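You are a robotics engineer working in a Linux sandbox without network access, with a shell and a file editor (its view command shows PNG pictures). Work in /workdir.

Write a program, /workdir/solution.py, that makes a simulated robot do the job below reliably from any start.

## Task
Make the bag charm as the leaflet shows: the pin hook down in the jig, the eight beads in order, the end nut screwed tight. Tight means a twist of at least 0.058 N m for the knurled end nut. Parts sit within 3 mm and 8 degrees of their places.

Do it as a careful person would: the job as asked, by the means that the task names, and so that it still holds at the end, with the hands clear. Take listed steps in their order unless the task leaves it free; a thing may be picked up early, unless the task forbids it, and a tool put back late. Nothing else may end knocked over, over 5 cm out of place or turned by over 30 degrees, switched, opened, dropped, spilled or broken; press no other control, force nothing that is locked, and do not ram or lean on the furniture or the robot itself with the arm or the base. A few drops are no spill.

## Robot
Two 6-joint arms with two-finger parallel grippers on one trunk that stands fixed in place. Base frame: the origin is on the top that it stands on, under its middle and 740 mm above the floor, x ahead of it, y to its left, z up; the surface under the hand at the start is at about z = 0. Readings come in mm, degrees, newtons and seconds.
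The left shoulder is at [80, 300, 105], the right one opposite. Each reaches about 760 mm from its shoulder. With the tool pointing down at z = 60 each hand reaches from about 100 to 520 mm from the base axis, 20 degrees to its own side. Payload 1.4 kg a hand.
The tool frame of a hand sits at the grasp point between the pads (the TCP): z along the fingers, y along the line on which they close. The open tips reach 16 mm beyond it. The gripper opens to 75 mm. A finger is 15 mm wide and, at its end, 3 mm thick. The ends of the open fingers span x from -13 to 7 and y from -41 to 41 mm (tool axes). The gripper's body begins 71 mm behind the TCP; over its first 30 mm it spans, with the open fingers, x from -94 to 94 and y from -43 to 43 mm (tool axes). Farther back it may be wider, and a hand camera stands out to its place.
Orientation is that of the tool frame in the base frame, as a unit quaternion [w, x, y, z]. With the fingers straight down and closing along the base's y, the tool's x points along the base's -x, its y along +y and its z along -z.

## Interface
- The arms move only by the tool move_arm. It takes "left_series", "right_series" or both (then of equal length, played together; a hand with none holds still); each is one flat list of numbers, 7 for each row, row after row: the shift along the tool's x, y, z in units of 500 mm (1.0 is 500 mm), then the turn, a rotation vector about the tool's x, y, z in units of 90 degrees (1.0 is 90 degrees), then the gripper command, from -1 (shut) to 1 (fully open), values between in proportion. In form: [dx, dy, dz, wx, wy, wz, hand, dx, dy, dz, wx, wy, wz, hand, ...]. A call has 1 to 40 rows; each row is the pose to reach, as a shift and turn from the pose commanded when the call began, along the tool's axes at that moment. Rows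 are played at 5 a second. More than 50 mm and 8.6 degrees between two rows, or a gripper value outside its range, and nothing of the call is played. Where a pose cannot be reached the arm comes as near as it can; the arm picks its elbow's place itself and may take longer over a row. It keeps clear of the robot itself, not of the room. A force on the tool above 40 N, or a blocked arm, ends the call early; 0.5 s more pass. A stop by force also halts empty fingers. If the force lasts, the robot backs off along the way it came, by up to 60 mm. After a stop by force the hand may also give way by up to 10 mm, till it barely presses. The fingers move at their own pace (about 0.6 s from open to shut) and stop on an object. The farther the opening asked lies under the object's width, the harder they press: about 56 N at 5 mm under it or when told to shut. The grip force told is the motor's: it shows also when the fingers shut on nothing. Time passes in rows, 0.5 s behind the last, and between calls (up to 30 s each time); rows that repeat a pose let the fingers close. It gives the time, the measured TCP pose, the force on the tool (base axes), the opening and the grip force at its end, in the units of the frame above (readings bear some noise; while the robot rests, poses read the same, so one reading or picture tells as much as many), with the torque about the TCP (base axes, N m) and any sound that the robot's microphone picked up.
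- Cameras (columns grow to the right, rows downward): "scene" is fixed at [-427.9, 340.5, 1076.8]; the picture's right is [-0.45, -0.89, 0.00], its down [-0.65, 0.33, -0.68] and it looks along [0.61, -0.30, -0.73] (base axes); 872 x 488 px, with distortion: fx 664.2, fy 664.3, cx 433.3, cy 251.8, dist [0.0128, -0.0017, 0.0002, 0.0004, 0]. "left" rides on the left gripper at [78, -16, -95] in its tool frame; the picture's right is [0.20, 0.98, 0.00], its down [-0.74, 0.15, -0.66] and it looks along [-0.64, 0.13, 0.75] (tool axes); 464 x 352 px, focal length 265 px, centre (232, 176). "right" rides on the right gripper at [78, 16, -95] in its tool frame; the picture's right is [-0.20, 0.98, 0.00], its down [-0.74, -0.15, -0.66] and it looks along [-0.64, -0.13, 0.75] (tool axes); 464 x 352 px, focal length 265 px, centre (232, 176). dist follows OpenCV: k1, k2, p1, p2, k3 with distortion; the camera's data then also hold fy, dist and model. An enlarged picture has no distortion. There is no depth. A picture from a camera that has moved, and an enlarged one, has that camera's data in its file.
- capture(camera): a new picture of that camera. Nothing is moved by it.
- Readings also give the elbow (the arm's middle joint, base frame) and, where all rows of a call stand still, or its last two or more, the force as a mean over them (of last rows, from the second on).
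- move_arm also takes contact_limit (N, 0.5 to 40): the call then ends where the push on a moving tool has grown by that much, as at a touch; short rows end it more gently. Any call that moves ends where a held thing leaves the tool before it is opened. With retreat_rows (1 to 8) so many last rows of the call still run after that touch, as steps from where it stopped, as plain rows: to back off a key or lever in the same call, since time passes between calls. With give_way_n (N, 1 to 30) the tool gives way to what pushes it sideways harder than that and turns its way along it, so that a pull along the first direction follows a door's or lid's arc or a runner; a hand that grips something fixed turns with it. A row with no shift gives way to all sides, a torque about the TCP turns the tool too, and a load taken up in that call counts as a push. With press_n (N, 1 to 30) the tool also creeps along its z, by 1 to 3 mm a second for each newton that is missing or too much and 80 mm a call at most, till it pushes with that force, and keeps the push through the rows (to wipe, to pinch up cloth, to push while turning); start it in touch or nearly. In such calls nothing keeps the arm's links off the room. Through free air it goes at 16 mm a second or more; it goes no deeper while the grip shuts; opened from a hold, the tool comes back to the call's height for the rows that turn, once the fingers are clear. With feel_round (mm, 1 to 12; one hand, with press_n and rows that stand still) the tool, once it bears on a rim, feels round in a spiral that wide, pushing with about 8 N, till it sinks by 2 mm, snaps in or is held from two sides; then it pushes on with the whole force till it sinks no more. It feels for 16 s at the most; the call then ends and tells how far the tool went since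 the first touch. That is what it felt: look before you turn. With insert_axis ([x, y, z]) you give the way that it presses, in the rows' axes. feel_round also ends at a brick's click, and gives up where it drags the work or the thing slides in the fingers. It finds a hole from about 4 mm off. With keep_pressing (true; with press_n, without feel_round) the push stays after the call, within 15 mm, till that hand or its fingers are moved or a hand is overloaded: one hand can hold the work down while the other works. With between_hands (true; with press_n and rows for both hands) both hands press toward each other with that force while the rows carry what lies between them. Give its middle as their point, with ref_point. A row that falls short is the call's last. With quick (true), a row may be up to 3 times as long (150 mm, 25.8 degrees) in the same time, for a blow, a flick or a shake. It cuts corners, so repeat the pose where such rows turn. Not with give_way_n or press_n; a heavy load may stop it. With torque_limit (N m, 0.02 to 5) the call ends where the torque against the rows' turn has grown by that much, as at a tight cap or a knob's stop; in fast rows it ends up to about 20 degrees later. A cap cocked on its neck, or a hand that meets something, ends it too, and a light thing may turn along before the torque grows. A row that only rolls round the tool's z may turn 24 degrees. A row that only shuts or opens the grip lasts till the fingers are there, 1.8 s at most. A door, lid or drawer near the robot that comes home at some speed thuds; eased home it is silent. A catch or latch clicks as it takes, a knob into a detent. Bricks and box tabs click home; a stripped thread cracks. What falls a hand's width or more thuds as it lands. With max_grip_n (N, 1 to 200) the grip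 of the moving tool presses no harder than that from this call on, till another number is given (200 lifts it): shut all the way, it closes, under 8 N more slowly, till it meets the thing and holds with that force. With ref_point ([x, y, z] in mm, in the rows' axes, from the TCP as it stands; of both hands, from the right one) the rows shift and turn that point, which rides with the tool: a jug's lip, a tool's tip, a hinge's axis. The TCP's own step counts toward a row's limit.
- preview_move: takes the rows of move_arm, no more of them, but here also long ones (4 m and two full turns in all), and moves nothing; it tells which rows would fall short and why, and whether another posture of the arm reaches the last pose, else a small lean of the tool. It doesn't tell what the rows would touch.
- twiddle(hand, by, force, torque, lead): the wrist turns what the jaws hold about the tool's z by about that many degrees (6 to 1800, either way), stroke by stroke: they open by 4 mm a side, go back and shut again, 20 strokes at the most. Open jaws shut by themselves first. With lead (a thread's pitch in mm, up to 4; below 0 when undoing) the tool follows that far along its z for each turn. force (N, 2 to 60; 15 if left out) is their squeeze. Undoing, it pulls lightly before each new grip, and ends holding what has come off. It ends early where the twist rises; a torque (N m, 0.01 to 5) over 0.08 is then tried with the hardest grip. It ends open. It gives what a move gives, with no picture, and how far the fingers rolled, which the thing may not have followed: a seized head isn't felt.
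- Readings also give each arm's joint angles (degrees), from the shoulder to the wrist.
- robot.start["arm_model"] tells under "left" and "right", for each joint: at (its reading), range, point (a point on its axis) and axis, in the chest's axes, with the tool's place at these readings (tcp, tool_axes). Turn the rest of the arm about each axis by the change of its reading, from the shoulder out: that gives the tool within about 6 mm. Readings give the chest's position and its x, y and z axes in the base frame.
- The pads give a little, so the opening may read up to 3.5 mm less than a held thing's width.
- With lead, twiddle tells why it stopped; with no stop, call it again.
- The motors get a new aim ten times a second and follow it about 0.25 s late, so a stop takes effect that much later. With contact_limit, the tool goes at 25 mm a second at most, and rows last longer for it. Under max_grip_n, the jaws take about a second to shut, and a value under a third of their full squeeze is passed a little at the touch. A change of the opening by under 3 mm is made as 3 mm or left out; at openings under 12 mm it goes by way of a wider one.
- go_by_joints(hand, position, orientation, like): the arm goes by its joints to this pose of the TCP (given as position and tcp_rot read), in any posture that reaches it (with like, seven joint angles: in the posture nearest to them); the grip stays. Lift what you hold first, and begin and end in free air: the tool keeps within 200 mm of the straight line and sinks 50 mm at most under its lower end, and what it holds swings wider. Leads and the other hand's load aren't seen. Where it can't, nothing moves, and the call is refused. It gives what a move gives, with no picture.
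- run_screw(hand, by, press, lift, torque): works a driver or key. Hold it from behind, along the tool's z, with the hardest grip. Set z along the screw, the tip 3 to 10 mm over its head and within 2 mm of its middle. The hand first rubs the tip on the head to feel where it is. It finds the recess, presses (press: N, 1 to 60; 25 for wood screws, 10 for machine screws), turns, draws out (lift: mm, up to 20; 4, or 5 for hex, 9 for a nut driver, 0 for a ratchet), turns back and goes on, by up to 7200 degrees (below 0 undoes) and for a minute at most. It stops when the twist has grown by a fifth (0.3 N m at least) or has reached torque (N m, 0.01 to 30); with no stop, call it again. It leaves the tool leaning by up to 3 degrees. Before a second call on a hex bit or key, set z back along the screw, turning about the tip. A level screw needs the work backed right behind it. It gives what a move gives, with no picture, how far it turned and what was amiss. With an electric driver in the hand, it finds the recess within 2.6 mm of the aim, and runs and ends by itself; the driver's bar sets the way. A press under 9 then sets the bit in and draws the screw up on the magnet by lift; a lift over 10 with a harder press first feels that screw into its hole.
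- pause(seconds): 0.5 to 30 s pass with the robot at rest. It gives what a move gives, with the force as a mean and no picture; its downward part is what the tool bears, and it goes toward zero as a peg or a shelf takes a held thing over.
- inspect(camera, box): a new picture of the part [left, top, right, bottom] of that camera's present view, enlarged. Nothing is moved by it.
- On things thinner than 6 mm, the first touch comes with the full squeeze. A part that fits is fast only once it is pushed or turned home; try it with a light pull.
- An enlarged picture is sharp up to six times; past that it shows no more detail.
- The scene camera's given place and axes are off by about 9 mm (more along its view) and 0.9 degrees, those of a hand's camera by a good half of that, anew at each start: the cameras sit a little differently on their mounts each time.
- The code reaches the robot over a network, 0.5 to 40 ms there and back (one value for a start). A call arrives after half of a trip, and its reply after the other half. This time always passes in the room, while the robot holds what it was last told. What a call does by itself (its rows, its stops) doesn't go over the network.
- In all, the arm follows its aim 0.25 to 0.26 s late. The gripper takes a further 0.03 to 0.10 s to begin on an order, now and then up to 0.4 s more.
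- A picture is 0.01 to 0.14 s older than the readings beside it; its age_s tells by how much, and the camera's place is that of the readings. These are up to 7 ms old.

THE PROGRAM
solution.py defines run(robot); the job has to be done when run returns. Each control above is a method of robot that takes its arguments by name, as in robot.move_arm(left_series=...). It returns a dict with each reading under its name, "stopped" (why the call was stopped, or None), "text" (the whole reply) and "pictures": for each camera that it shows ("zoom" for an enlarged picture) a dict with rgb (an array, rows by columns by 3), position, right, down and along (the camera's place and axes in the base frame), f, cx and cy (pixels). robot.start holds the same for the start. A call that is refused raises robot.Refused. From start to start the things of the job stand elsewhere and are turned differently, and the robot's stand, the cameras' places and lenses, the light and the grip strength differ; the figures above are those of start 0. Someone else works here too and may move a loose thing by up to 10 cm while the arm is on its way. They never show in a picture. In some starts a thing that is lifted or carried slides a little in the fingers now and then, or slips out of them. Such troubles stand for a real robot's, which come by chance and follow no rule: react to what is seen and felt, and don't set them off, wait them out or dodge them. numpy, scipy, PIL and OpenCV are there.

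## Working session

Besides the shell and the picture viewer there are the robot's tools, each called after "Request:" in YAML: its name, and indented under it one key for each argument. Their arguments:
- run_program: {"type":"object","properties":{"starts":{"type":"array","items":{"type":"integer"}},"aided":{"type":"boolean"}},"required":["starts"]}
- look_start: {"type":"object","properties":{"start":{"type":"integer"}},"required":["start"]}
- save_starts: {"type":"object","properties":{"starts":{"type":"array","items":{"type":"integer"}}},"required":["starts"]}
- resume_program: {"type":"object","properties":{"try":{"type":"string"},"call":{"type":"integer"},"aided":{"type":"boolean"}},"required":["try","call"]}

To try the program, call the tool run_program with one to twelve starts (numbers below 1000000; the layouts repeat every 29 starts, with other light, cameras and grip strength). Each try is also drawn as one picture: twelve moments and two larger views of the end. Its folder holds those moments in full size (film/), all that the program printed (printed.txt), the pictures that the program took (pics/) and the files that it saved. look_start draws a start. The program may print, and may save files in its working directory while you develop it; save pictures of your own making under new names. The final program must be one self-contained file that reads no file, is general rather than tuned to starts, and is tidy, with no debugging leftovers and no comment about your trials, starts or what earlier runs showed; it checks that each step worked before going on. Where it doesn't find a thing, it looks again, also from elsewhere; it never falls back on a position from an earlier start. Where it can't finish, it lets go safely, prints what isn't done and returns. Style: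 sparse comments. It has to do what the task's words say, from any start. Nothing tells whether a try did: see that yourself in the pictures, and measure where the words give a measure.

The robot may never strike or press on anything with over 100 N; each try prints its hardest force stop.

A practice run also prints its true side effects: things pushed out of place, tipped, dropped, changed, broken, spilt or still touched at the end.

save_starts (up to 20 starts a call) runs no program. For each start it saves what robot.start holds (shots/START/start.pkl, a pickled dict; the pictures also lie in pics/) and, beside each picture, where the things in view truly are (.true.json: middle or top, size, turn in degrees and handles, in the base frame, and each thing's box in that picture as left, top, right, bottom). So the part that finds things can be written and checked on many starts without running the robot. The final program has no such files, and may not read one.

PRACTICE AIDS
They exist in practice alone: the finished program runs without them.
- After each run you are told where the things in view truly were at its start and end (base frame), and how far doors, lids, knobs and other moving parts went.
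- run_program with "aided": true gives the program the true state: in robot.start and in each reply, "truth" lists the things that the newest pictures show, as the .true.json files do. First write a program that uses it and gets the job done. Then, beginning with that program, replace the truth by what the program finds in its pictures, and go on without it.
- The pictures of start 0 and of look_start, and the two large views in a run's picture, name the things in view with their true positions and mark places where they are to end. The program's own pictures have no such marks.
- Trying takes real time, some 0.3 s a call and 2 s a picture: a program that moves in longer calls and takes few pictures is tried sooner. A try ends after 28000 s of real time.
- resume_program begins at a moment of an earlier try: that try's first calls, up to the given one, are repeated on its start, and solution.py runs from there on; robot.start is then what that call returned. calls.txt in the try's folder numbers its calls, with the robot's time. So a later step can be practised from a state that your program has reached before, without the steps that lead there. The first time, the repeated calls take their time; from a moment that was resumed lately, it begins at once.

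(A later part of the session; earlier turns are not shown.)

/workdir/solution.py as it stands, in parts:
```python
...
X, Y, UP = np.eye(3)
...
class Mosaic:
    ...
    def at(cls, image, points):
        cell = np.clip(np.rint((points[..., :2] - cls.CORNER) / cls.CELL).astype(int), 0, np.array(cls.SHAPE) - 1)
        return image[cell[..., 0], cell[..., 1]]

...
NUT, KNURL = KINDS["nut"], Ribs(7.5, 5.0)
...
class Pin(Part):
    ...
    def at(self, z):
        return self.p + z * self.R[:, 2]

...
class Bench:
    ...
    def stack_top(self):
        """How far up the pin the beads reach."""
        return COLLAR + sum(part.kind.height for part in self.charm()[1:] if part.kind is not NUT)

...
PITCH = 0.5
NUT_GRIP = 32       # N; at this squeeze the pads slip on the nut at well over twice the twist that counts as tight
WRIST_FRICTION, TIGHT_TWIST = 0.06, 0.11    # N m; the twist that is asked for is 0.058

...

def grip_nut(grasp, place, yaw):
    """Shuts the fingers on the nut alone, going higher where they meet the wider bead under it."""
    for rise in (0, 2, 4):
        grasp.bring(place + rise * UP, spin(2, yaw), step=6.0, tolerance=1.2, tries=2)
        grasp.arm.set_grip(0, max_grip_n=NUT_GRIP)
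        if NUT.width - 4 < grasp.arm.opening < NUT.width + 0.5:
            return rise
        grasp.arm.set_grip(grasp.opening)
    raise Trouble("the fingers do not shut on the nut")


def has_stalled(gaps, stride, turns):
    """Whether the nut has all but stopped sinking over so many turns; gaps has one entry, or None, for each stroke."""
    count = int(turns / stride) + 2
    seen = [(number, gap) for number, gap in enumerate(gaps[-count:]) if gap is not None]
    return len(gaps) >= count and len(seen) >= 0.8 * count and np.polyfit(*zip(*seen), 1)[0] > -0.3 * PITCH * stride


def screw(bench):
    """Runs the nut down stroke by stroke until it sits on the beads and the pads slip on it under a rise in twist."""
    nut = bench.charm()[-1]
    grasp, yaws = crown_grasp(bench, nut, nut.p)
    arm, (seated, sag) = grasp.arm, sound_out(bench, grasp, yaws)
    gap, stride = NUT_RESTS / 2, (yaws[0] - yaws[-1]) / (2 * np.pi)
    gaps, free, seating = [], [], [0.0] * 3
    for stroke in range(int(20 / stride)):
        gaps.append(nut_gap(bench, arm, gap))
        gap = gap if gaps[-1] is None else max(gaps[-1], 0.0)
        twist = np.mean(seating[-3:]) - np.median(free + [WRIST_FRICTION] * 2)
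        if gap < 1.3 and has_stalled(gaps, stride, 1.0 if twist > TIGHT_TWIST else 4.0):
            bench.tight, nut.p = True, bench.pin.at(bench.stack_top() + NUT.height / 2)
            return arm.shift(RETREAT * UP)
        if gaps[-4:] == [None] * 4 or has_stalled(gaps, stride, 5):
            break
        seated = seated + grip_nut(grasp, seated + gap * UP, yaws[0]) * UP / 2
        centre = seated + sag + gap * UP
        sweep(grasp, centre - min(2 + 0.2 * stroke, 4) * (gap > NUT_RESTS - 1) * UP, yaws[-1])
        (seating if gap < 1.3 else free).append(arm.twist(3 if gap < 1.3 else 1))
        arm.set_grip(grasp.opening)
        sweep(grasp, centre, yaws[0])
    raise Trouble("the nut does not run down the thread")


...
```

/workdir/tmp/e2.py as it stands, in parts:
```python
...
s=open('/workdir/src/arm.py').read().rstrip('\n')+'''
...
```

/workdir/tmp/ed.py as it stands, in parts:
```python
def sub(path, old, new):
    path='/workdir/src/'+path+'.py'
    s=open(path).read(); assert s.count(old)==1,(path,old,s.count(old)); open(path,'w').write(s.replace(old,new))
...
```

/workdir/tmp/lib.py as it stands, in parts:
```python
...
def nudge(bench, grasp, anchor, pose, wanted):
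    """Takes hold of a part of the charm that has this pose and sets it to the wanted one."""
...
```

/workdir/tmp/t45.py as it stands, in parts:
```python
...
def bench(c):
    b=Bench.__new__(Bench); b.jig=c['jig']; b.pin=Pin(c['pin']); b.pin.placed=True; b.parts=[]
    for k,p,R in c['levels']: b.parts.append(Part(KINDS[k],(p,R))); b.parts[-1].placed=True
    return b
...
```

View /workdir/runs/056_start1000/film.png

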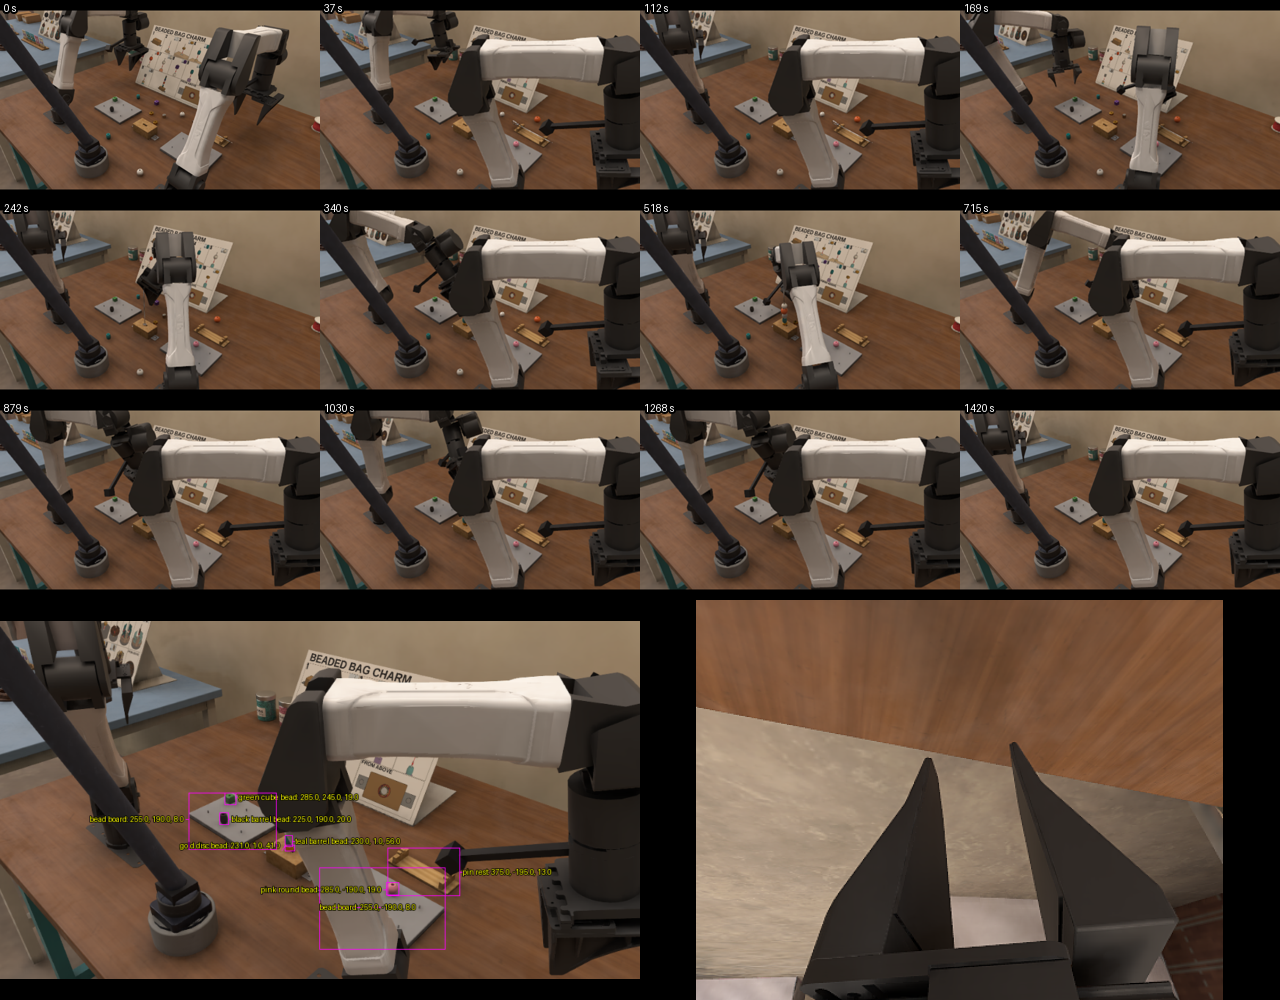

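```bash
cd /workdir; ls runs/056_start1000 runs/056_start1000/film; ls runs/056_start1000/pics | tail -12; tail -25 runs/056_start1000/calls.txt | cut -c1-160
```

```text
runs/056_start1000:
calls.txt
film
film.png
pics
printed.txt
solution.py

runs/056_start1000/film:
00_0s.png
01_37s.png
02_112s.png
03_169s.png
04_242s.png
05_340s.png
06_518s.png
07_715s.png
08_879s.png
09_1030s.png
10_1268s.png
11_1420s.png
958_zoom.json
958_zoom.png
966_zoom.json
966_zoom.png
975_zoom.json
975_zoom.png
983_zoom.json
983_zoom.png
991_zoom.json
991_zoom.png
999_zoom.json
999_zoom.png
982 1383.8 s inspect
983 1384.9 s move_arm
984 1386.2 s move_arm
985 1389.8 s move_arm
986 1390.8 s pause
987 1391.9 s pause
988 1393.0 s move_arm
989 1396.6 s move_arm
990 1396.6 s inspect
991 1397.7 s move_arm
992 1399.0 s move_arm
993 1402.6 s move_arm
994 1403.6 s pause
995 1404.7 s pause
996 1406.0 s move_arm
997 1409.6 s move_arm
998 1409.6 s inspect
999 1411.3 s move_arm
1000 1413.3 s move_arm
1001 1414.7 s move_arm
1002 1414.7 s inspect
1003 1414.8 s inspect
1004 1415.6 s inspect
1005 1415.7 s inspect
1006 1419.7 s move_arm
```

```bash
cd /workdir; cat > tmp/last.py <<'E'
import sys,glob,cv2,numpy as np,re
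rows=[]
for d in sorted(sum([glob.glob('/workdir/runs/'+a) for a in sys.argv[1:]],[])):
    P=sorted(glob.glob(d+'/pics/*_zoom.png'),key=lambda p:int(re.findall(r'(\d+)_zoom',p)[0]))[-5:]
    ims=[cv2.resize(cv2.imread(p),(276,209))[::-1,::-1].copy() for p in P]
    cv2.putText(ims[0],d.split('/')[-1],(2,14),0,.5,(0,255,255),1)
    rows.append(np.hstack(ims))
cv2.imwrite('/workdir/tmp/o.png',np.vstack(rows))
E
python tmp/last.py '056_*'
```

```text
(no output)
```

View /workdir/tmp/o.png

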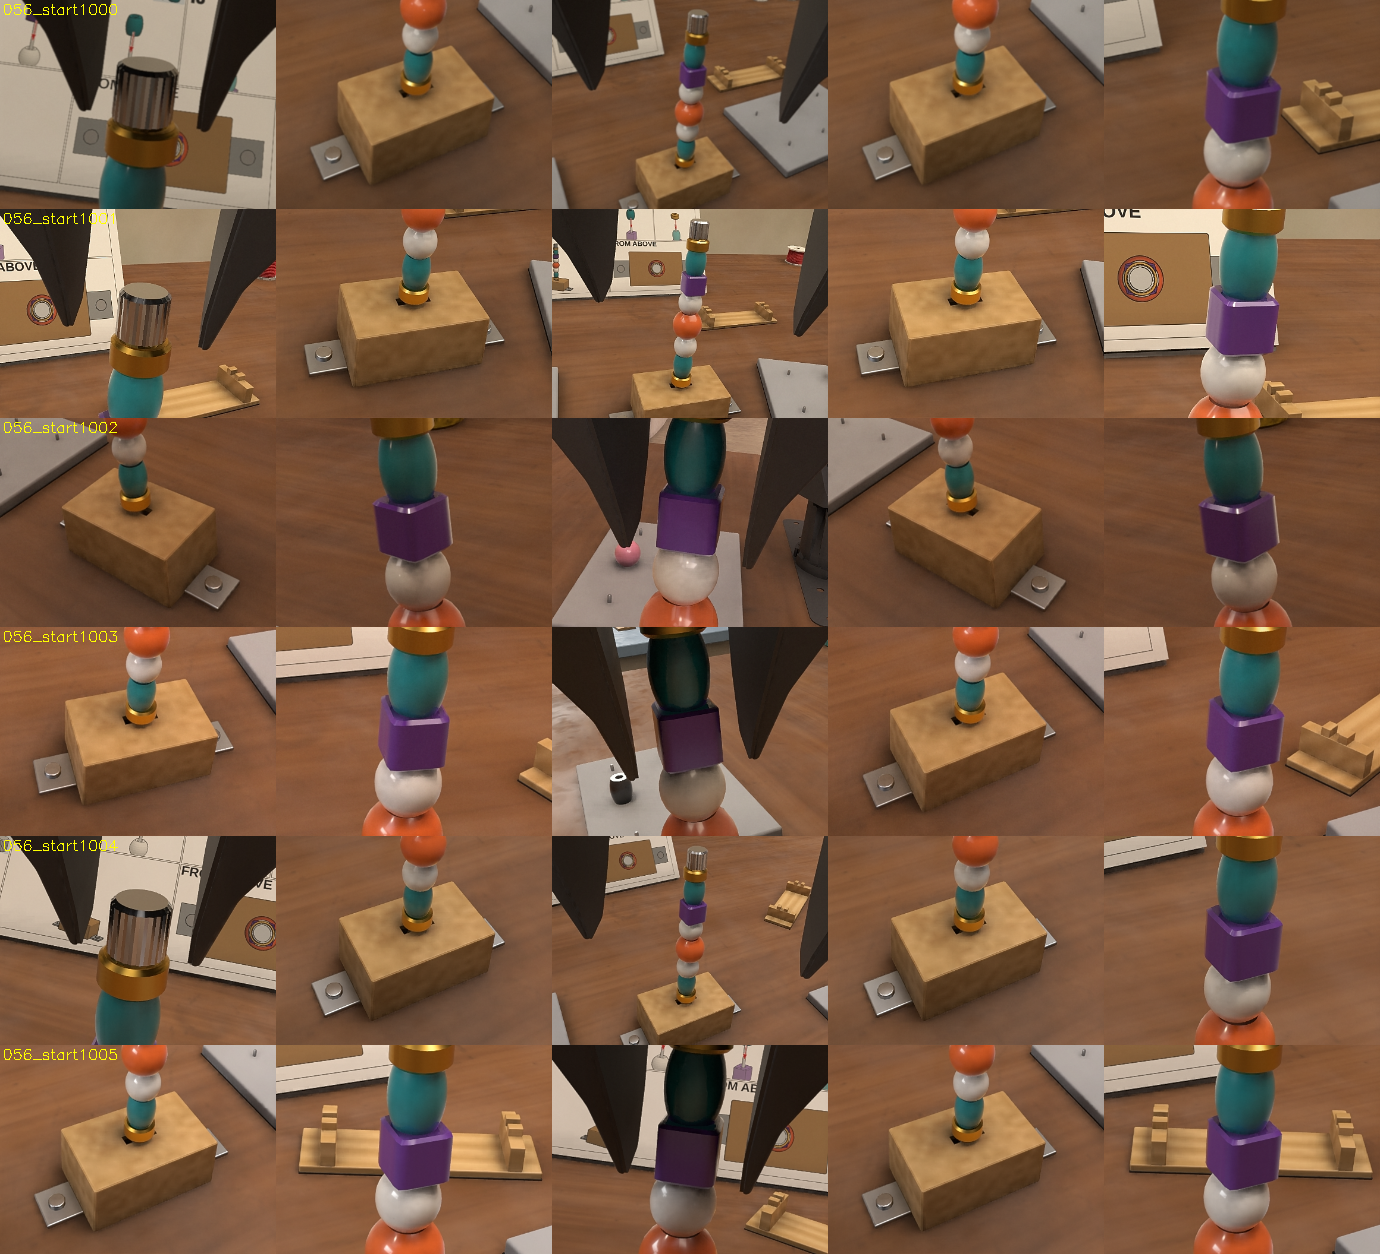

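```bash
cd /workdir; python - <<'E'
import glob,re,numpy as np
for d in sorted(glob.glob('runs/05[2-5]_start*')+glob.glob('runs/04[346]_start*')):
    L=open(d+'/out.txt').read().split('\n')
    idx=[i for i,l in enumerate(L) if 'checkpoint screw' in l]
    if not idx: continue
    T=lambda l:dict((n,int(y)) for n,y in re.findall(r'(\w+) \[[^\]]*\] y(-?\d+)',l))
    a=T(L[idx[-1]-1]); e=T([l for l in L if 'TRUTH' in l][-1])
    means=[float(l.split()[3]) for l in L if ' MEAN ' in l]; free=[float(l.split()[3]) for l in L if ' MEAN ' in l and '(1)' in l]
    n=sum('nudge(' in l for l in L[idx[-1]:])
    w=lambda x,p=360:(x+p/2)%p-p/2
    try: print(d[5:],'nudges',n,'screws',len(idx),'nut-pin change %+.0f'%w(e['knurled']-e['charm']-a['knurled']+a['charm']),'cube %+.0f -> %+.0f'%(w(a['purple'],90),w(e['purple'],90)),'net twist %.2f'%(np.mean(means[-3:])-np.median(free)),'last3 %.2f'%np.mean(means[-3:]))
    except KeyError: print(d[5:],'nudges',n,'?', 'net twist %.2f'%(np.mean(means[-3:])-np.median(free)))
E
```

```text
043_start203 nudges 0 screws 1 nut-pin change +0 cube +42 -> +42 net twist 0.07 last3 0.13
043_start206 nudges 1 screws 1 nut-pin change +0 cube -2 -> -2 net twist 0.13 last3 0.18
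043_start213 nudges 1 screws 1 nut-pin change +2 cube -6 -> -3 net twist 0.16 last3 0.22
043_start216 nudges 1 screws 3 nut-pin change +0 cube -4 -> -4 net twist 0.15 last3 0.20
043_start217 nudges 0 screws 1 nut-pin change +0 cube +0 -> +0 net twist 0.08 last3 0.13
043_start221 nudges 1 screws 1 nut-pin change -2 cube -2 -> +0 net twist 0.08 last3 0.15
044_start207 nudges 0 screws 1 nut-pin change +0 cube +0 -> +0 net twist 0.12 last3 0.18
044_start211 nudges 0 screws 2 nut-pin change +0 cube -3 -> -3 net twist 0.11 last3 0.17
044_start223 nudges 0 screws 1 nut-pin change +0 cube -3 -> -3 net twist 0.13 last3 0.18
044_start224 nudges 1 screws 1 nut-pin change +0 cube -3 -> -3 net twist 0.13 last3 0.20
044_start225 nudges 1 screws 1 nut-pin change -1 cube -4 -> -1 net twist 0.11 last3 0.16
044_start226 nudges 0 screws 1 nut-pin change +0 cube -4 -> -4 net twist 0.12 last3 0.17
046_start237 nudges 0 screws 1 nut-pin change +0 cube -2 -> -2 net twist 0.11 last3 0.18
046_start241 nudges 1 ? net twist 0.12
046_start243 nudges 3 ? net twist 0.12
046_start252 nudges 0 screws 2 nut-pin change +0 cube -4 -> -4 net twist 0.06 last3 0.13
046_start256 nudges 1 screws 1 nut-pin change +0 cube +42 -> -45 net twist 0.06 last3 0.11
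052_start259 nudges 1 ? net twist 0.13
052_start341 nudges 2 screws 1 nut-pin change +3 cube -5 -> -1 net twist 0.05 last3 0.12
052_start348 nudges 0 screws 1 nut-pin change +0 cube +41 -> +41 net twist 0.08 last3 0.14
052_start349 nudges 0 ? net twist 0.15
052_start353 nudges 1 screws 1 nut-pin change -1 cube -4 -> -4 net twist 0.12 last3 0.20
053_start302 nudges 0 screws 1 nut-pin change +0 cube -3 -> -3 net twist 0.13 last3 0.18
053_start305 nudges 0 screws 1 nut-pin change +0 cube -1 -> -1 net twist 0.11 last3 0.16
053_start319 nudges 0 screws 2 nut-pin change +0 cube +42 -> +42 net twist 0.09 last3 0.15
053_start327 nudges 1 ? net twist 0.15
053_start329 nudges 2 screws 1 nut-pin change +0 cube -5 -> -1 net twist 0.12 last3 0.17
053_start330 nudges 1 screws 1 nut-pin change -1 cube -1 -> -1 net twist 0.10 last3 0.17
054_start408 nudges 1 screws 1 nut-pin change -1 cube -4 -> +0 net twist 0.04 last3 0.12
054_start412 nudges 0 ? net twist 0.12
054_start413 nudges 0 screws 1 nut-pin change +0 cube -2 -> -2 net twist 0.10 last3 0.15
054_start422 nudges 0 screws 1 nut-pin change +0 cube -4 -> -4 net twist 0.03 last3 0.09
054_start423 nudges 1 screws 1 nut-pin change -4 cube -5 -> -2 net twist 0.12 last3 0.17
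054_start425 nudges 1 screws 1 nut-pin change +2 cube -7 -> -2 net twist 0.10 last3 0.17
055_start402 nudges 1 screws 2 nut-pin change +2 cube -5 -> +0 net twist 0.09 last3 0.15
055_start403 nudges 0 screws 1 nut-pin change +0 cube -4 -> -4 net twist 0.14 last3 0.17
055_start405 nudges 0 screws 1 nut-pin change +0 cube -3 -> -3 net twist 0.13 last3 0.17
055_start409 nudges 1 screws 2 nut-pin change -1 cube -3 -> +0 net twist 0.18 last3 0.22
055_start410 nudges 0 screws 1 nut-pin change +0 cube -2 -> -2 net twist 0.11 last3 0.15
055_start415 nudges 0 screws 1 nut-pin change +0 cube -3 -> -3 net twist 0.12 last3 0.17
```

View /workdir/runs/056_start1005/film.png

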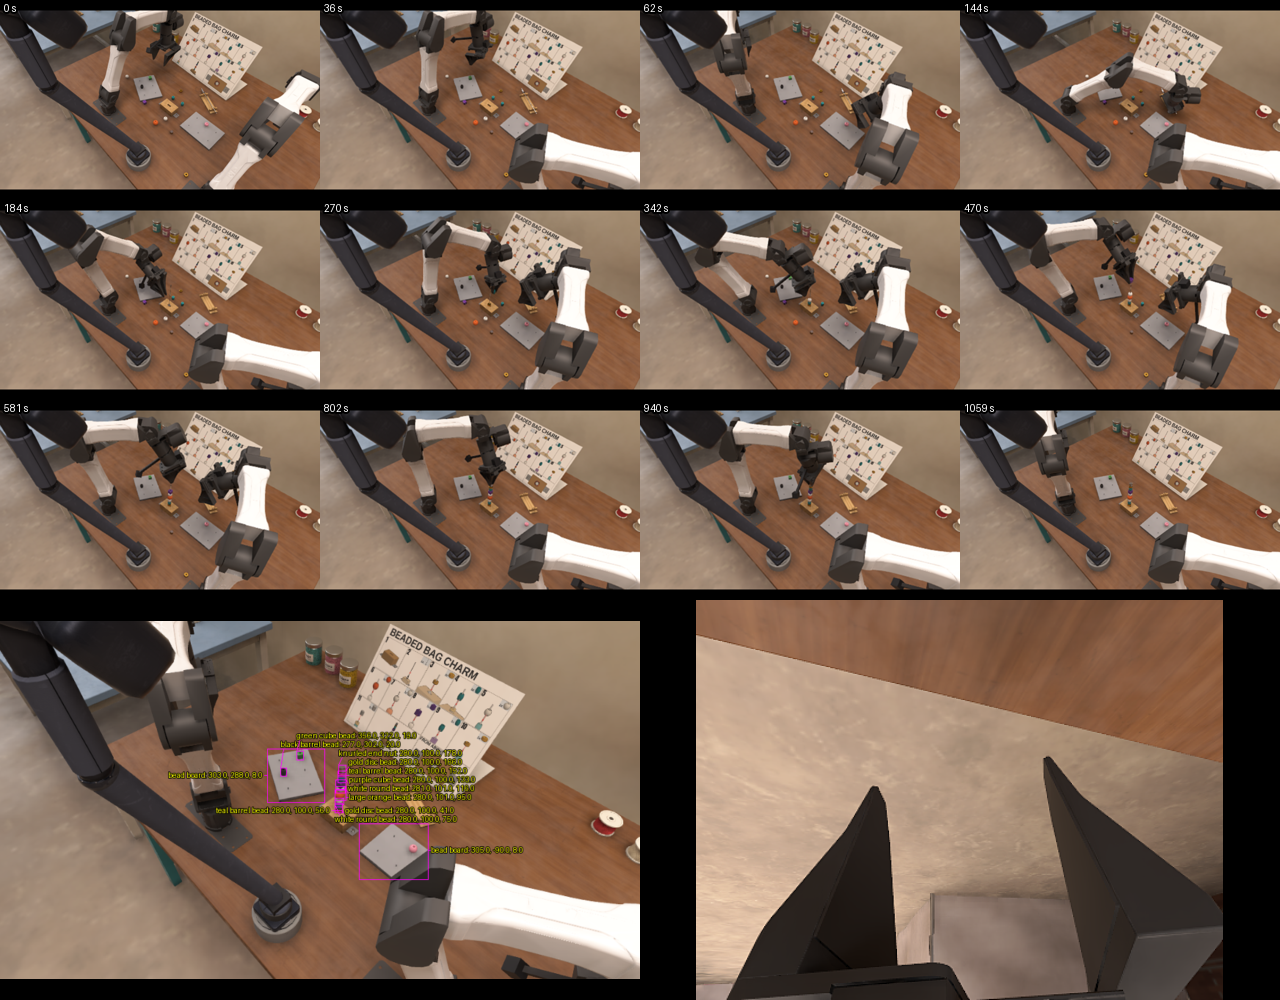

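```bash
cd /workdir; for r in 054_start422 054_start408 052_start341; do echo == $r; grep -E "TWIST|MEAN|shut .* 32|nut_gap|crown_grasp" runs/$r/out.txt | awk '/crown_grasp/{print $0} /nut_gap/{g=$NF} /shut/{o=$NF} /MEAN/{m=$4} /TWIST/{print "gap",g,"open",o,"mean",m,$4,$5,$6,$7,$8,$9}' | cut -c1-150| tail -19; done
```

```text
== 054_start422
gap 1.80 open 13.9 mean 0.07 0.07 -> 0.01 c88 p178 k-57
gap 1.59 open 14.2 mean 0.06 0.06 -> 0.01 c88 p178 k-161
gap 1.44 open 14.4 mean 0.09 0.09 -> 0.01 c88 p178 k94
gap 1.18 open 13.9 mean 0.04 0.09 -> 0.00 c88 p178 k-10
gap 1.14 open 14.2 mean 0.05 0.07 -> 0.02 c89 p178 k-114
gap 0.83 open 14.2 mean 0.06 0.10 -> 0.01 c88 p178 k142
gap 0.76 open 13.9 mean 0.03 0.07 -> 0.02 c88 p177 k37
gap 0.66 open 14.2 mean 0.03 0.08 -> 0.02 c88 p177 k-67
gap 0.31 open 14.4 mean 0.06 0.06 -> 0.01 c88 p177 k-172
gap 0.27 open 13.9 mean 0.15 0.22 -> 0.03 c88 p176 k89
gap 0.18 open 13.9 mean 0.11 0.13 -> 0.02 c88 p177 k73
gap 0.21 open 14.2 mean 0.11 0.15 -> 0.01 c88 p176 k72
gap 0.17 open 14.2 mean 0.11 0.13 -> 0.07 c88 p176 k71
gap 0.21 open 14.2 mean 0.08 0.09 -> 0.06 c88 p176 k71
gap 0.12 open 14.2 mean 0.09 0.09 -> 0.03 c88 p176 k71
gap 0.14 open 14.4 mean 0.10 0.11 -> 0.05 c88 p176 k70
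gap 0.16 open 14.4 mean 0.09 0.11 -> 0.05 c88 p176 k69
gap 0.03 open 14.4 mean 0.10 0.10 -> 0.05 c88 p176 k69
gap 0.30 open 14.4 mean 0.09 0.11 -> 0.05 c88 p176 k69
== 054_start408
gap 1.53 open 13.9 mean 0.05 0.05 -> 0.01 c88 k59 
gap 1.33 open 14.2 mean 0.05 0.05 -> 0.00 c88 k-46 
gap 1.19 open 14.4 mean 0.05 0.09 -> -0.02 c88 k-151 
gap 1.07 open 13.9 mean 0.03 0.03 -> -0.01 c88 k104 
gap 0.84 open 14.2 mean 0.02 0.07 -> 0.00 c88 k-1 
gap 0.62 open 14.2 mean 0.04 0.06 -> 0.03 c88 k-107 
gap 0.45 open 13.9 mean 0.04 0.08 -> 0.01 c88 k149 
gap 0.28 open 14.2 mean 0.04 0.05 -> 0.05 c88 k44 
gap 0.19 open 14.4 mean 0.04 0.06 -> 0.00 c88 k-62 
gap -0.03 open 13.9 mean 0.11 0.14 -> 0.03 c88 k-164 
gap -0.04 open 14.2 mean 0.18 0.22 -> 0.04 c88 k164 
gap -0.04 open 13.9 mean 0.13 0.13 -> 0.03 c88 k151 
gap -0.05 open 14.2 mean 0.14 0.19 -> 0.04 c88 k150 
gap 0.02 open 14.2 mean 0.10 0.13 -> 0.04 c88 k149 
gap -0.19 open 14.2 mean 0.12 0.15 -> 0.00 c88 k149 
gap 0.01 open 14.2 mean 0.16 0.19 -> 0.04 c88 k148 
gap -0.06 open 14.2 mean 0.13 0.16 -> 0.04 c88 k147 
gap -0.00 open 14.2 mean 0.11 0.17 -> 0.02 c88 k146 
gap -0.06 open 14.2 mean 0.13 0.13 -> 0.05 c88 k146 
== 052_start341
gap 1.65 open 14.0 mean 0.06 0.06 -> 0.00 c88 p178 k-169
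gap 1.43 open 14.2 mean 0.07 0.07 -> 0.00 c88 p178 k81
gap 1.21 open 14.0 mean 0.04 0.07 -> 0.01 c88 p178 k-29
gap 1.02 open 14.0 mean 0.01 0.04 -> -0.03 c88 p177 k-139
gap 0.78 open 14.0 mean 0.03 0.04 -> -0.01 c88 p177 k111
gap 0.70 open 14.0 mean 0.01 0.01 -> -0.04 c88 p177 k2
gap 0.36 open 14.2 mean 0.03 0.08 -> -0.03 c88 p177 k-108
gap 0.26 open 14.0 mean 0.04 0.06 -> -0.04 c88 p176 k143
gap 0.08 open 14.2 mean 0.10 0.14 -> 0.05 c88 p176 k44
gap 0.17 open 14.2 mean 0.12 0.14 -> 0.02 c88 p176 k-3
gap 0.06 open 14.0 mean 0.11 0.15 -> 0.01 c88 p176 k-3
gap 0.11 open 14.0 mean 0.12 0.12 -> 0.01 c88 p176 k-4
gap 0.13 open 14.2 mean 0.11 0.10 -> 0.03 c88 p176 k-4
gap 0.14 open 14.0 mean 0.11 0.14 -> 0.04 c88 p175 k-5
gap 0.05 open 14.2 mean 0.10 0.10 -> 0.03 c88 p175 k-6
gap 0.15 open 14.2 mean 0.14 0.16 -> 0.01 c88 p175 k-8
gap 0.03 open 14.0 mean 0.09 0.10 -> 0.02 c88 p175 k-8
gap 0.13 open 14.0 mean 0.12 0.12 -> 0.04 c88 p175 k-9
1407 c798   crown_grasp(nut@[281.8  47.1 178. ] z[ 0. -0.  1.] [281.83  47.13 178.04]) -> (grasp(left hp[ 0.   0.  13.3] axis[-0.5   0.   -0.87] open2
```

```bash
cd /workdir; python - <<'E'
import glob,re,numpy as np
out=[]
for d in sorted(glob.glob('runs/05[2-5]_start*')+glob.glob('runs/04[346]_start*')):
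    L=open(d+'/out.txt').read().split('\n')
    first=[float(l.split()[3]) for l in L if ' TWIST ' in l]; kind=[l.split()[4] for l in L if ' MEAN ' in l]
    if not first: continue
    k=[(re.findall(r' k(-?\d+)',l) or [None])[0] for l in L if ' TWIST ' in l]
    free=[f for f,c in zip(first,kind) if c=='(1)']; s=sorted(first)[::-1]
    out.append((np.mean(s[:2])-np.median(free),d[5:],np.median(free),s[:3],len(first)))
for o in sorted(out)[:12]: print('%.3f'%o[0],*o[1:])
print(np.percentile([o[0] for o in out],[0,10,50,90,100]))
E
```

```text
0.090 052_start341 0.065 [0.16, 0.15, 0.14] 28
0.120 054_start425 0.07 [0.2, 0.18, 0.16] 23
0.125 054_start408 0.08 [0.22, 0.19, 0.19] 29
0.125 054_start422 0.06 [0.22, 0.15, 0.13] 29
0.135 043_start203 0.06 [0.2, 0.19, 0.17] 28
0.135 044_start225 0.05 [0.19, 0.18, 0.18] 23
0.135 046_start256 0.05 [0.2, 0.17, 0.17] 28
0.140 054_start413 0.05 [0.19, 0.19, 0.17] 29
0.145 052_start348 0.06 [0.21, 0.2, 0.18] 29
0.155 046_start237 0.065 [0.22, 0.22, 0.18] 24
0.160 043_start221 0.07 [0.25, 0.21, 0.2] 29
0.160 046_start241 0.06 [0.22, 0.22, 0.22] 22
[0.09   0.134  0.17   0.2105 0.23  ]
```

```bash
cd /workdir; export OMP_NUM_THREADS=1 OPENBLAS_NUM_THREADS=1; PYTHONPATH=tmp python - <<'E'
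from ed import *
sub('job','''NUT_GRIP = 32       # N; at this squeeze the pads slip on the nut at well over twice the twist that counts as tight
''','''NUT_GRIP, FIRM_GRIP = 32, 42    # N; the pads slip on the nut at about twice the twist that counts as tight, or more
''')
sub('job','def grip_nut(grasp, place, yaw):','def grip_nut(grasp, place, yaw, squeeze):')
sub('job','max_grip_n=NUT_GRIP','max_grip_n=squeeze')
sub('job','''    gaps, free, seating = [], [], [0.0] * 3
''','''    gaps, free, seating, squeeze = [], [], [0.0] * 3, NUT_GRIP
''')
sub('job','''            bench.tight, nut.p = True, bench.pin.at(bench.stack_top() + NUT.height / 2)
''','''            print(f"The nut is seated, and the twist has risen by {twist:.2f} N m.")
            bench.tight, nut.p = True, bench.pin.at(bench.stack_top() + NUT.height / 2)
''')
sub('job','''        seated = seated + grip_nut(grasp, seated + gap * UP, yaws[0]) * UP / 2
''','''        if gap < 1.3 and has_stalled(gaps, stride, 1.3):
            squeeze = FIRM_GRIP
        seated = seated + grip_nut(grasp, seated + gap * UP, yaws[0], squeeze) * UP / 2
''')
E
./build.sh solution.py src/dev.py src/full.py; python -c "import ast;ast.parse(open('solution.py').read())"
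```

```text
(no output)
```

Request:
run_program:
  starts: [341,408,422,1005,1000,256]
  aided: true

```text
start 341: the program ran to its end; ended at 981 s after 799 calls; force stops 0; side effects: none; picture: runs/057_start341/film.png
truly, at the start (base frame, mm): charm pin middle [409.0, -168.0, 22.0], turned 2.0 degrees; gold disc bead middle [209.0, 169.0, 5.0], turned 107.0 degrees; teal barrel bead middle [433.0, 138.0, 10.0], turned 148.0 degrees; white round bead middle [440.0, 204.0, 9.0], turned 97.0 degrees; large orange bead middle [497.0, -174.0, 12.0], turned -157.0 degrees; white round bead middle [158.0, 43.0, 9.0], turned 121.0 degrees; purple cube bead middle [324.0, 143.0, 9.0], turned -112.0 degrees; teal barrel bead middle [364.0, 247.0, 20.0], turned -154.0 degrees; gold disc bead middle [359.0, 61.0, 5.0], turned -134.0 degrees; knurled end nut middle [413.0, -2.0, 8.0], turned -45.0 degrees; green cube bead middle [342.0, 320.0, 19.0], turned -92.0 degrees; bead board middle [310.0, 266.0, 8.0], turned -92.0 degrees; black barrel bead middle [280.0, 267.0, 20.0], turned -92.0 degrees; pin rest middle [409.0, -171.0, 13.0], turned -88.0 degrees; pink round bead middle [335.0, -140.0, 19.0], turned -90.0 degrees; bead board middle [305.0, -140.0, 8.0], turned -90.0 degrees
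truly, at the end (base frame, mm): gold disc bead middle [280.0, 52.0, 166.0], turned 31.0 degrees; teal barrel bead middle [281.0, 51.0, 56.0], turned 71.0 degrees; white round bead middle [280.0, 51.0, 75.0], turned -8.0 degrees; large orange bead middle [281.0, 51.0, 95.0], turned -68.0 degrees; white round bead middle [281.0, 51.0, 116.0], turned -149.0 degrees; purple cube bead middle [281.0, 51.0, 133.0], turned 179.0 degrees; teal barrel bead middle [280.0, 51.0, 152.0], turned -174.0 degrees; gold disc bead middle [281.0, 51.0, 42.0], turned -71.0 degrees; knurled end nut middle [280.0, 52.0, 178.0], turned -130.0 degrees; black barrel bead middle [280.0, 267.0, 20.0], turned -92.0 degrees; green cube bead middle [342.0, 320.0, 19.0], turned -92.0 degrees; bead board middle [310.0, 266.0, 8.0], turned -92.0 degrees; bead board middle [305.0, -140.0, 8.0], turned -90.0 degrees; pink round bead middle [335.0, -140.0, 19.0], turned -90.0 degrees; pin rest middle [409.0, -171.0, 13.0], turned -88.0 degrees
The nut is seated, and the twist has risen by 0.12 N m.
The charm is made.

start 408: the program ran to its end; ended at 1082 s after 859 calls; force stops 0; side effects: none; picture: runs/057_start408/film.png
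truly, at the start (base frame, mm): charm pin middle [418.0, -160.0, 22.0], turned -2.0 degrees; gold disc bead middle [339.0, 86.0, 5.0], turned -83.0 degrees; teal barrel bead middle [404.0, 125.0, 10.0], turned -174.0 degrees; white round bead middle [373.0, -11.0, 9.0], turned 27.0 degrees; large orange bead middle [184.0, 34.0, 12.0], turned -137.0 degrees; white round bead middle [412.0, 175.0, 9.0], turned -166.0 degrees; purple cube bead middle [285.0, 170.0, 19.0], turned -48.0 degrees; teal barrel bead middle [334.0, -10.0, 10.0], turned 90.0 degrees; gold disc bead middle [160.0, -131.0, 5.0], turned 73.0 degrees; knurled end nut middle [324.0, -73.0, 18.0], turned 171.0 degrees; pin rest middle [418.0, -163.0, 13.0], turned -92.0 degrees; bead board middle [256.0, 237.0, 8.0], turned -75.0 degrees; pink round bead middle [335.0, -140.0, 19.0], turned -90.0 degrees; black barrel bead middle [227.0, 229.0, 20.0], turned -75.0 degrees; bead board middle [305.0, -140.0, 8.0], turned -90.0 degrees; leaflet middle [595.0, 30.0, 133.0], turned -84.0 degrees
truly, at the end (base frame, mm): gold disc bead middle [280.0, 50.0, 42.0], turned -152.0 degrees; teal barrel bead middle [280.0, 51.0, 56.0], turned 159.0 degrees; white round bead middle [280.0, 51.0, 75.0], turned 18.0 degrees; large orange bead middle [280.0, 51.0, 95.0], turned 163.0 degrees; white round bead middle [279.0, 51.0, 116.0], turned 164.0 degrees; purple cube bead middle [279.0, 51.0, 133.0], turned -1.0 degrees; teal barrel bead middle [279.0, 52.0, 152.0], turned 72.0 degrees; gold disc bead middle [280.0, 52.0, 166.0], turned 29.0 degrees; knurled end nut middle [280.0, 52.0, 178.0], turned 106.0 degrees; green cube bead middle [271.0, 298.0, 19.0], turned -75.0 degrees; bead board middle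 [256.0, 237.0, 8.0], turned -75.0 degrees; bead board middle [305.0, -140.0, 8.0], turned -90.0 degrees; pink round bead middle [335.0, -140.0, 19.0], turned -90.0 degrees; pin rest middle [418.0, -163.0, 13.0], turned -92.0 degrees
The nut is seated, and the twist has risen by 0.12 N m.
The charm is made.

start 422: the program ran to its end; ended at 1126 s after 863 calls; force stops 0; side effects: none; picture: runs/057_start422/film.png
truly, at the start (base frame, mm): charm pin middle [353.0, -171.0, 22.0], turned 22.0 degrees; gold disc bead middle [316.0, 6.0, 5.0], turned -152.0 degrees; teal barrel bead middle [295.0, 52.0, 10.0], turned 27.0 degrees; white round bead middle [375.0, -1.0, 9.0], turned -92.0 degrees; large orange bead middle [271.0, -66.0, 12.0], turned -59.0 degrees; white round bead middle [219.0, 16.0, 9.0], turned 115.0 degrees; purple cube bead middle [140.0, 37.0, 9.0], turned 77.0 degrees; teal barrel bead middle [74.0, 135.0, 10.0], turned 105.0 degrees; gold disc bead middle [274.0, -428.0, 5.0], turned 108.0 degrees; knurled end nut middle [342.0, -360.0, 8.0], turned -10.0 degrees; pin rest middle [355.0, -174.0, 13.0], turned -68.0 degrees; pink round bead middle [235.0, -240.0, 19.0], turned -90.0 degrees; leaflet middle [549.0, -135.0, 133.0], turned -99.0 degrees; bead board middle [205.0, -240.0, 8.0], turned -90.0 degrees; sealed bead jar middle [630.0, 340.0, 40.0], turned -81.0 degrees; bead board middle [205.0, 140.0, 8.0], turned -90.0 degrees
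truly, at the end (base frame, mm): teal barrel bead middle [179.0, -50.0, 56.0], turned 80.0 degrees; white round bead middle [180.0, -50.0, 75.0], turned -20.0 degrees; large orange bead middle [180.0, -49.0, 95.0], turned -110.0 degrees; white round bead middle [180.0, -49.0, 116.0], turned 22.0 degrees; purple cube bead middle [180.0, -49.0, 133.0], turned 86.0 degrees; teal barrel bead middle [180.0, -49.0, 152.0], turned 34.0 degrees; gold disc bead middle [180.0, -49.0, 166.0], turned 176.0 degrees; knurled end nut middle [180.0, -50.0, 178.0], turned 50.0 degrees; pink round bead middle [235.0, -240.0, 19.0], turned -90.0 degrees; bead board middle [205.0, -240.0, 8.0], turned -90.0 degrees; green cube bead middle [235.0, 195.0, 19.0], turned -90.0 degrees; bead board middle [205.0, 140.0, 8.0], turned -90.0 degrees; pin rest middle [355.0, -174.0, 13.0], turned -68.0 degrees
Trying again, as the white part is not where it was.
The nut is seated, and the twist has risen by 0.14 N m.
The charm is made.

start 1005: the program ran to its end; ended at 1055 s after 812 calls; force stops 0; side effects: none; picture: runs/057_start1005/film.png
truly, at the start (base frame, mm): charm pin middle [458.0, -8.0, 22.0], turned -26.0 degrees; gold disc bead middle [417.0, 142.0, 5.0], turned -83.0 degrees; teal barrel bead middle [345.0, 132.0, 10.0], turned 42.0 degrees; white round bead middle [272.0, 424.0, 9.0], turned -66.0 degrees; large orange bead middle [172.0, 82.0, 12.0], turned 92.0 degrees; white round bead middle [224.0, 68.0, 9.0], turned -126.0 degrees; purple cube bead middle [218.0, 212.0, 9.0], turned 168.0 degrees; teal barrel bead middle [350.0, 72.0, 10.0], turned 52.0 degrees; gold disc bead middle [93.0, -177.0, 5.0], turned 106.0 degrees; knurled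 end nut middle [191.0, -4.0, 8.0], turned 94.0 degrees; green cube bead middle [353.0, 319.0, 19.0], turned -117.0 degrees; bead board middle [301.0, 284.0, 8.0], turned -117.0 degrees; black barrel bead middle [275.0, 298.0, 20.0], turned -117.0 degrees; pink round bead middle [335.0, -90.0, 19.0], turned -90.0 degrees; bead board middle [305.0, -90.0, 8.0], turned -90.0 degrees; leaflet middle [650.0, 139.0, 133.0], turned -94.0 degrees
truly, at the end (base frame, mm): charm pin middle [280.0, 100.0, 93.0], turned -88.0 degrees; gold disc bead middle [280.0, 101.0, 41.0], turned -174.0 degrees; teal barrel bead middle [280.0, 100.0, 56.0], turned 109.0 degrees; white round bead middle [280.0, 101.0, 116.0], turned 151.0 degrees; large orange bead middle [280.0, 100.0, 95.0], turned 65.0 degrees; white round bead middle [280.0, 101.0, 75.0], turned 167.0 degrees; purple cube bead middle [280.0, 100.0, 133.0], turned 179.0 degrees; teal barrel bead middle [280.0, 100.0, 152.0], turned 114.0 degrees; gold disc bead middle [280.0, 100.0, 166.0], turned -169.0 degrees; knurled end nut middle [280.0, 100.0, 178.0], turned 151.0 degrees; black barrel bead middle [275.0, 298.0, 20.0], turned -117.0 degrees; bead board middle [301.0, 284.0, 8.0], turned -117.0 degrees; green cube bead middle [353.0, 319.0, 19.0], turned -117.0 degrees; bead board middle [305.0, -90.0, 8.0], turned -90.0 degrees; pink round bead middle [335.0, -90.0, 19.0], turned -90.0 degrees
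The nut is seated, and the twist has risen by 0.08 N m.
The charm is made.

start 1000: the program ran to its end; ended at 1001 s after 748 calls; force stops 0; side effects: none; picture: runs/057_start1000/film.png
truly, at the start (base frame, mm): charm pin middle [375.0, -192.0, 22.0], turned -3.0 degrees; gold disc bead middle [330.0, 65.0, 5.0], turned 76.0 degrees; teal barrel bead middle [380.0, 197.0, 10.0], turned -138.0 degrees; white round bead middle [77.0, -133.0, 9.0], turned -169.0 degrees; large orange bead middle [469.0, -163.0, 12.0], turned 77.0 degrees; white round bead middle [405.0, -37.0, 9.0], turned 127.0 degrees; purple cube bead middle [401.0, 101.0, 9.0], turned -2.0 degrees; teal barrel bead middle [115.0, 71.0, 10.0], turned 66.0 degrees; gold disc bead middle [295.0, 9.0, 5.0], turned 141.0 degrees; knurled end nut middle [348.0, 10.0, 8.0], turned 114.0 degrees; pin rest middle [375.0, -195.0, 13.0], turned -93.0 degrees; green cube bead middle [285.0, 245.0, 19.0], turned -90.0 degrees; bead board middle [255.0, -190.0, 8.0], turned -90.0 degrees; bead board middle [255.0, 190.0, 8.0], turned -90.0 degrees; black barrel bead middle [225.0, 190.0, 20.0], turned -90.0 degrees; leaflet middle [577.0, 113.0, 133.0], turned -88.0 degrees
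truly, at the end (base frame, mm): gold disc bead middle [230.0, 0.0, 42.0], turned 79.0 degrees; teal barrel bead middle [230.0, 0.0, 56.0], turned -141.0 degrees; white round bead middle [230.0, 0.0, 116.0], turned -82.0 degrees; large orange bead middle [230.0, 1.0, 95.0], turned 157.0 degrees; purple cube bead middle [230.0, 0.0, 133.0], turned -4.0 degrees; teal barrel bead middle [230.0, 0.0, 152.0], turned -18.0 degrees; gold disc bead middle [230.0, 0.0, 166.0], turned 107.0 degrees; green cube bead middle [285.0, 245.0, 19.0], turned -90.0 degrees; black barrel bead middle [225.0, 190.0, 20.0], turned -90.0 degrees; bead board middle [255.0, 190.0, 8.0], turned -90.0 degrees; bead board middle [255.0, -190.0, 8.0], turned -90.0 degrees; pink round bead middle [285.0, -190.0, 19.0], turned -90.0 degrees; pin rest middle [375.0, -195.0, 13.0], turned -92.0 degrees
The nut is seated, and the twist has risen by 0.12 N m.
The charm is made.

start 256: the program ran to its end; ended at 1201 s after 929 calls; force stops 0; side effects: none; picture: runs/057_start256/film.png
truly, at the start (base frame, mm): charm pin middle [591.0, -261.0, 22.0], turned 30.0 degrees; gold disc bead middle [-21.0, -133.0, 5.0], turned 10.0 degrees; teal barrel bead middle [245.0, -310.0, 10.0], turned 22.0 degrees; white round bead middle [269.0, -63.0, 19.0], turned 5.0 degrees; large orange bead middle [344.0, -85.0, 12.0], turned -17.0 degrees; purple cube bead middle [108.0, -141.0, 9.0], turned -82.0 degrees; gold disc bead middle [363.0, -485.0, 5.0], turned 67.0 degrees; knurled end nut middle [363.0, -25.0, 8.0], turned -144.0 degrees; pink round bead middle [477.0, -286.0, 19.0], turned -45.0 degrees; bead board middle [456.0, -308.0, 8.0], turned -45.0 degrees;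 sealed bead jar middle [346.0, 403.0, 40.0], turned -36.0 degrees; sealed bead jar middle [297.0, 481.0, 40.0], turned -45.0 degrees; pin rest middle [593.0, -264.0, 13.0], turned -60.0 degrees; sealed bead jar middle [226.0, 537.0, 40.0], turned -54.0 degrees; leaflet middle [600.0, 18.0, 133.0], turned -48.0 degrees; black barrel bead middle [166.0, -60.0, 20.0], turned -45.0 degrees
truly, at the end (base frame, mm): charm pin middle [304.0, -191.0, 93.0], turned -43.0 degrees; gold disc bead middle [304.0, -191.0, 41.0], turned -43.0 degrees; teal barrel bead middle [304.0, -191.0, 152.0], turned 108.0 degrees; white round bead middle [304.0, -191.0, 116.0], turned -15.0 degrees; large orange bead middle [304.0, -190.0, 95.0], turned 42.0 degrees; white round bead middle [304.0, -191.0, 75.0], turned -131.0 degrees; purple cube bead middle [305.0, -191.0, 133.0], turned -44.0 degrees; teal barrel bead middle [304.0, -191.0, 56.0], turned -156.0 degrees; gold disc bead middle [305.0, -191.0, 166.0], turned 126.0 degrees; knurled end nut middle [304.0, -191.0, 178.0], turned 151.0 degrees; sealed bead jar middle [226.0, 537.0, 40.0], turned -54.0 degrees; sealed bead jar middle [297.0, 481.0, 40.0], turned -45.0 degrees; sealed bead jar middle [346.0, 403.0, 40.0], turned -36.0 degrees; bead board middle [456.0, -308.0, 8.0], turned -45.0 degrees; pink round bead middle [477.0, -286.0, 19.0], turned -45.0 degrees; black barrel bead middle [166.0, -60.0, 20.0], turned -45.0 degrees
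Trying again, as the pin part sits badly in the fingers.
The nut is seated, and the twist has risen by 0.12 N m.
The charm is made.
```

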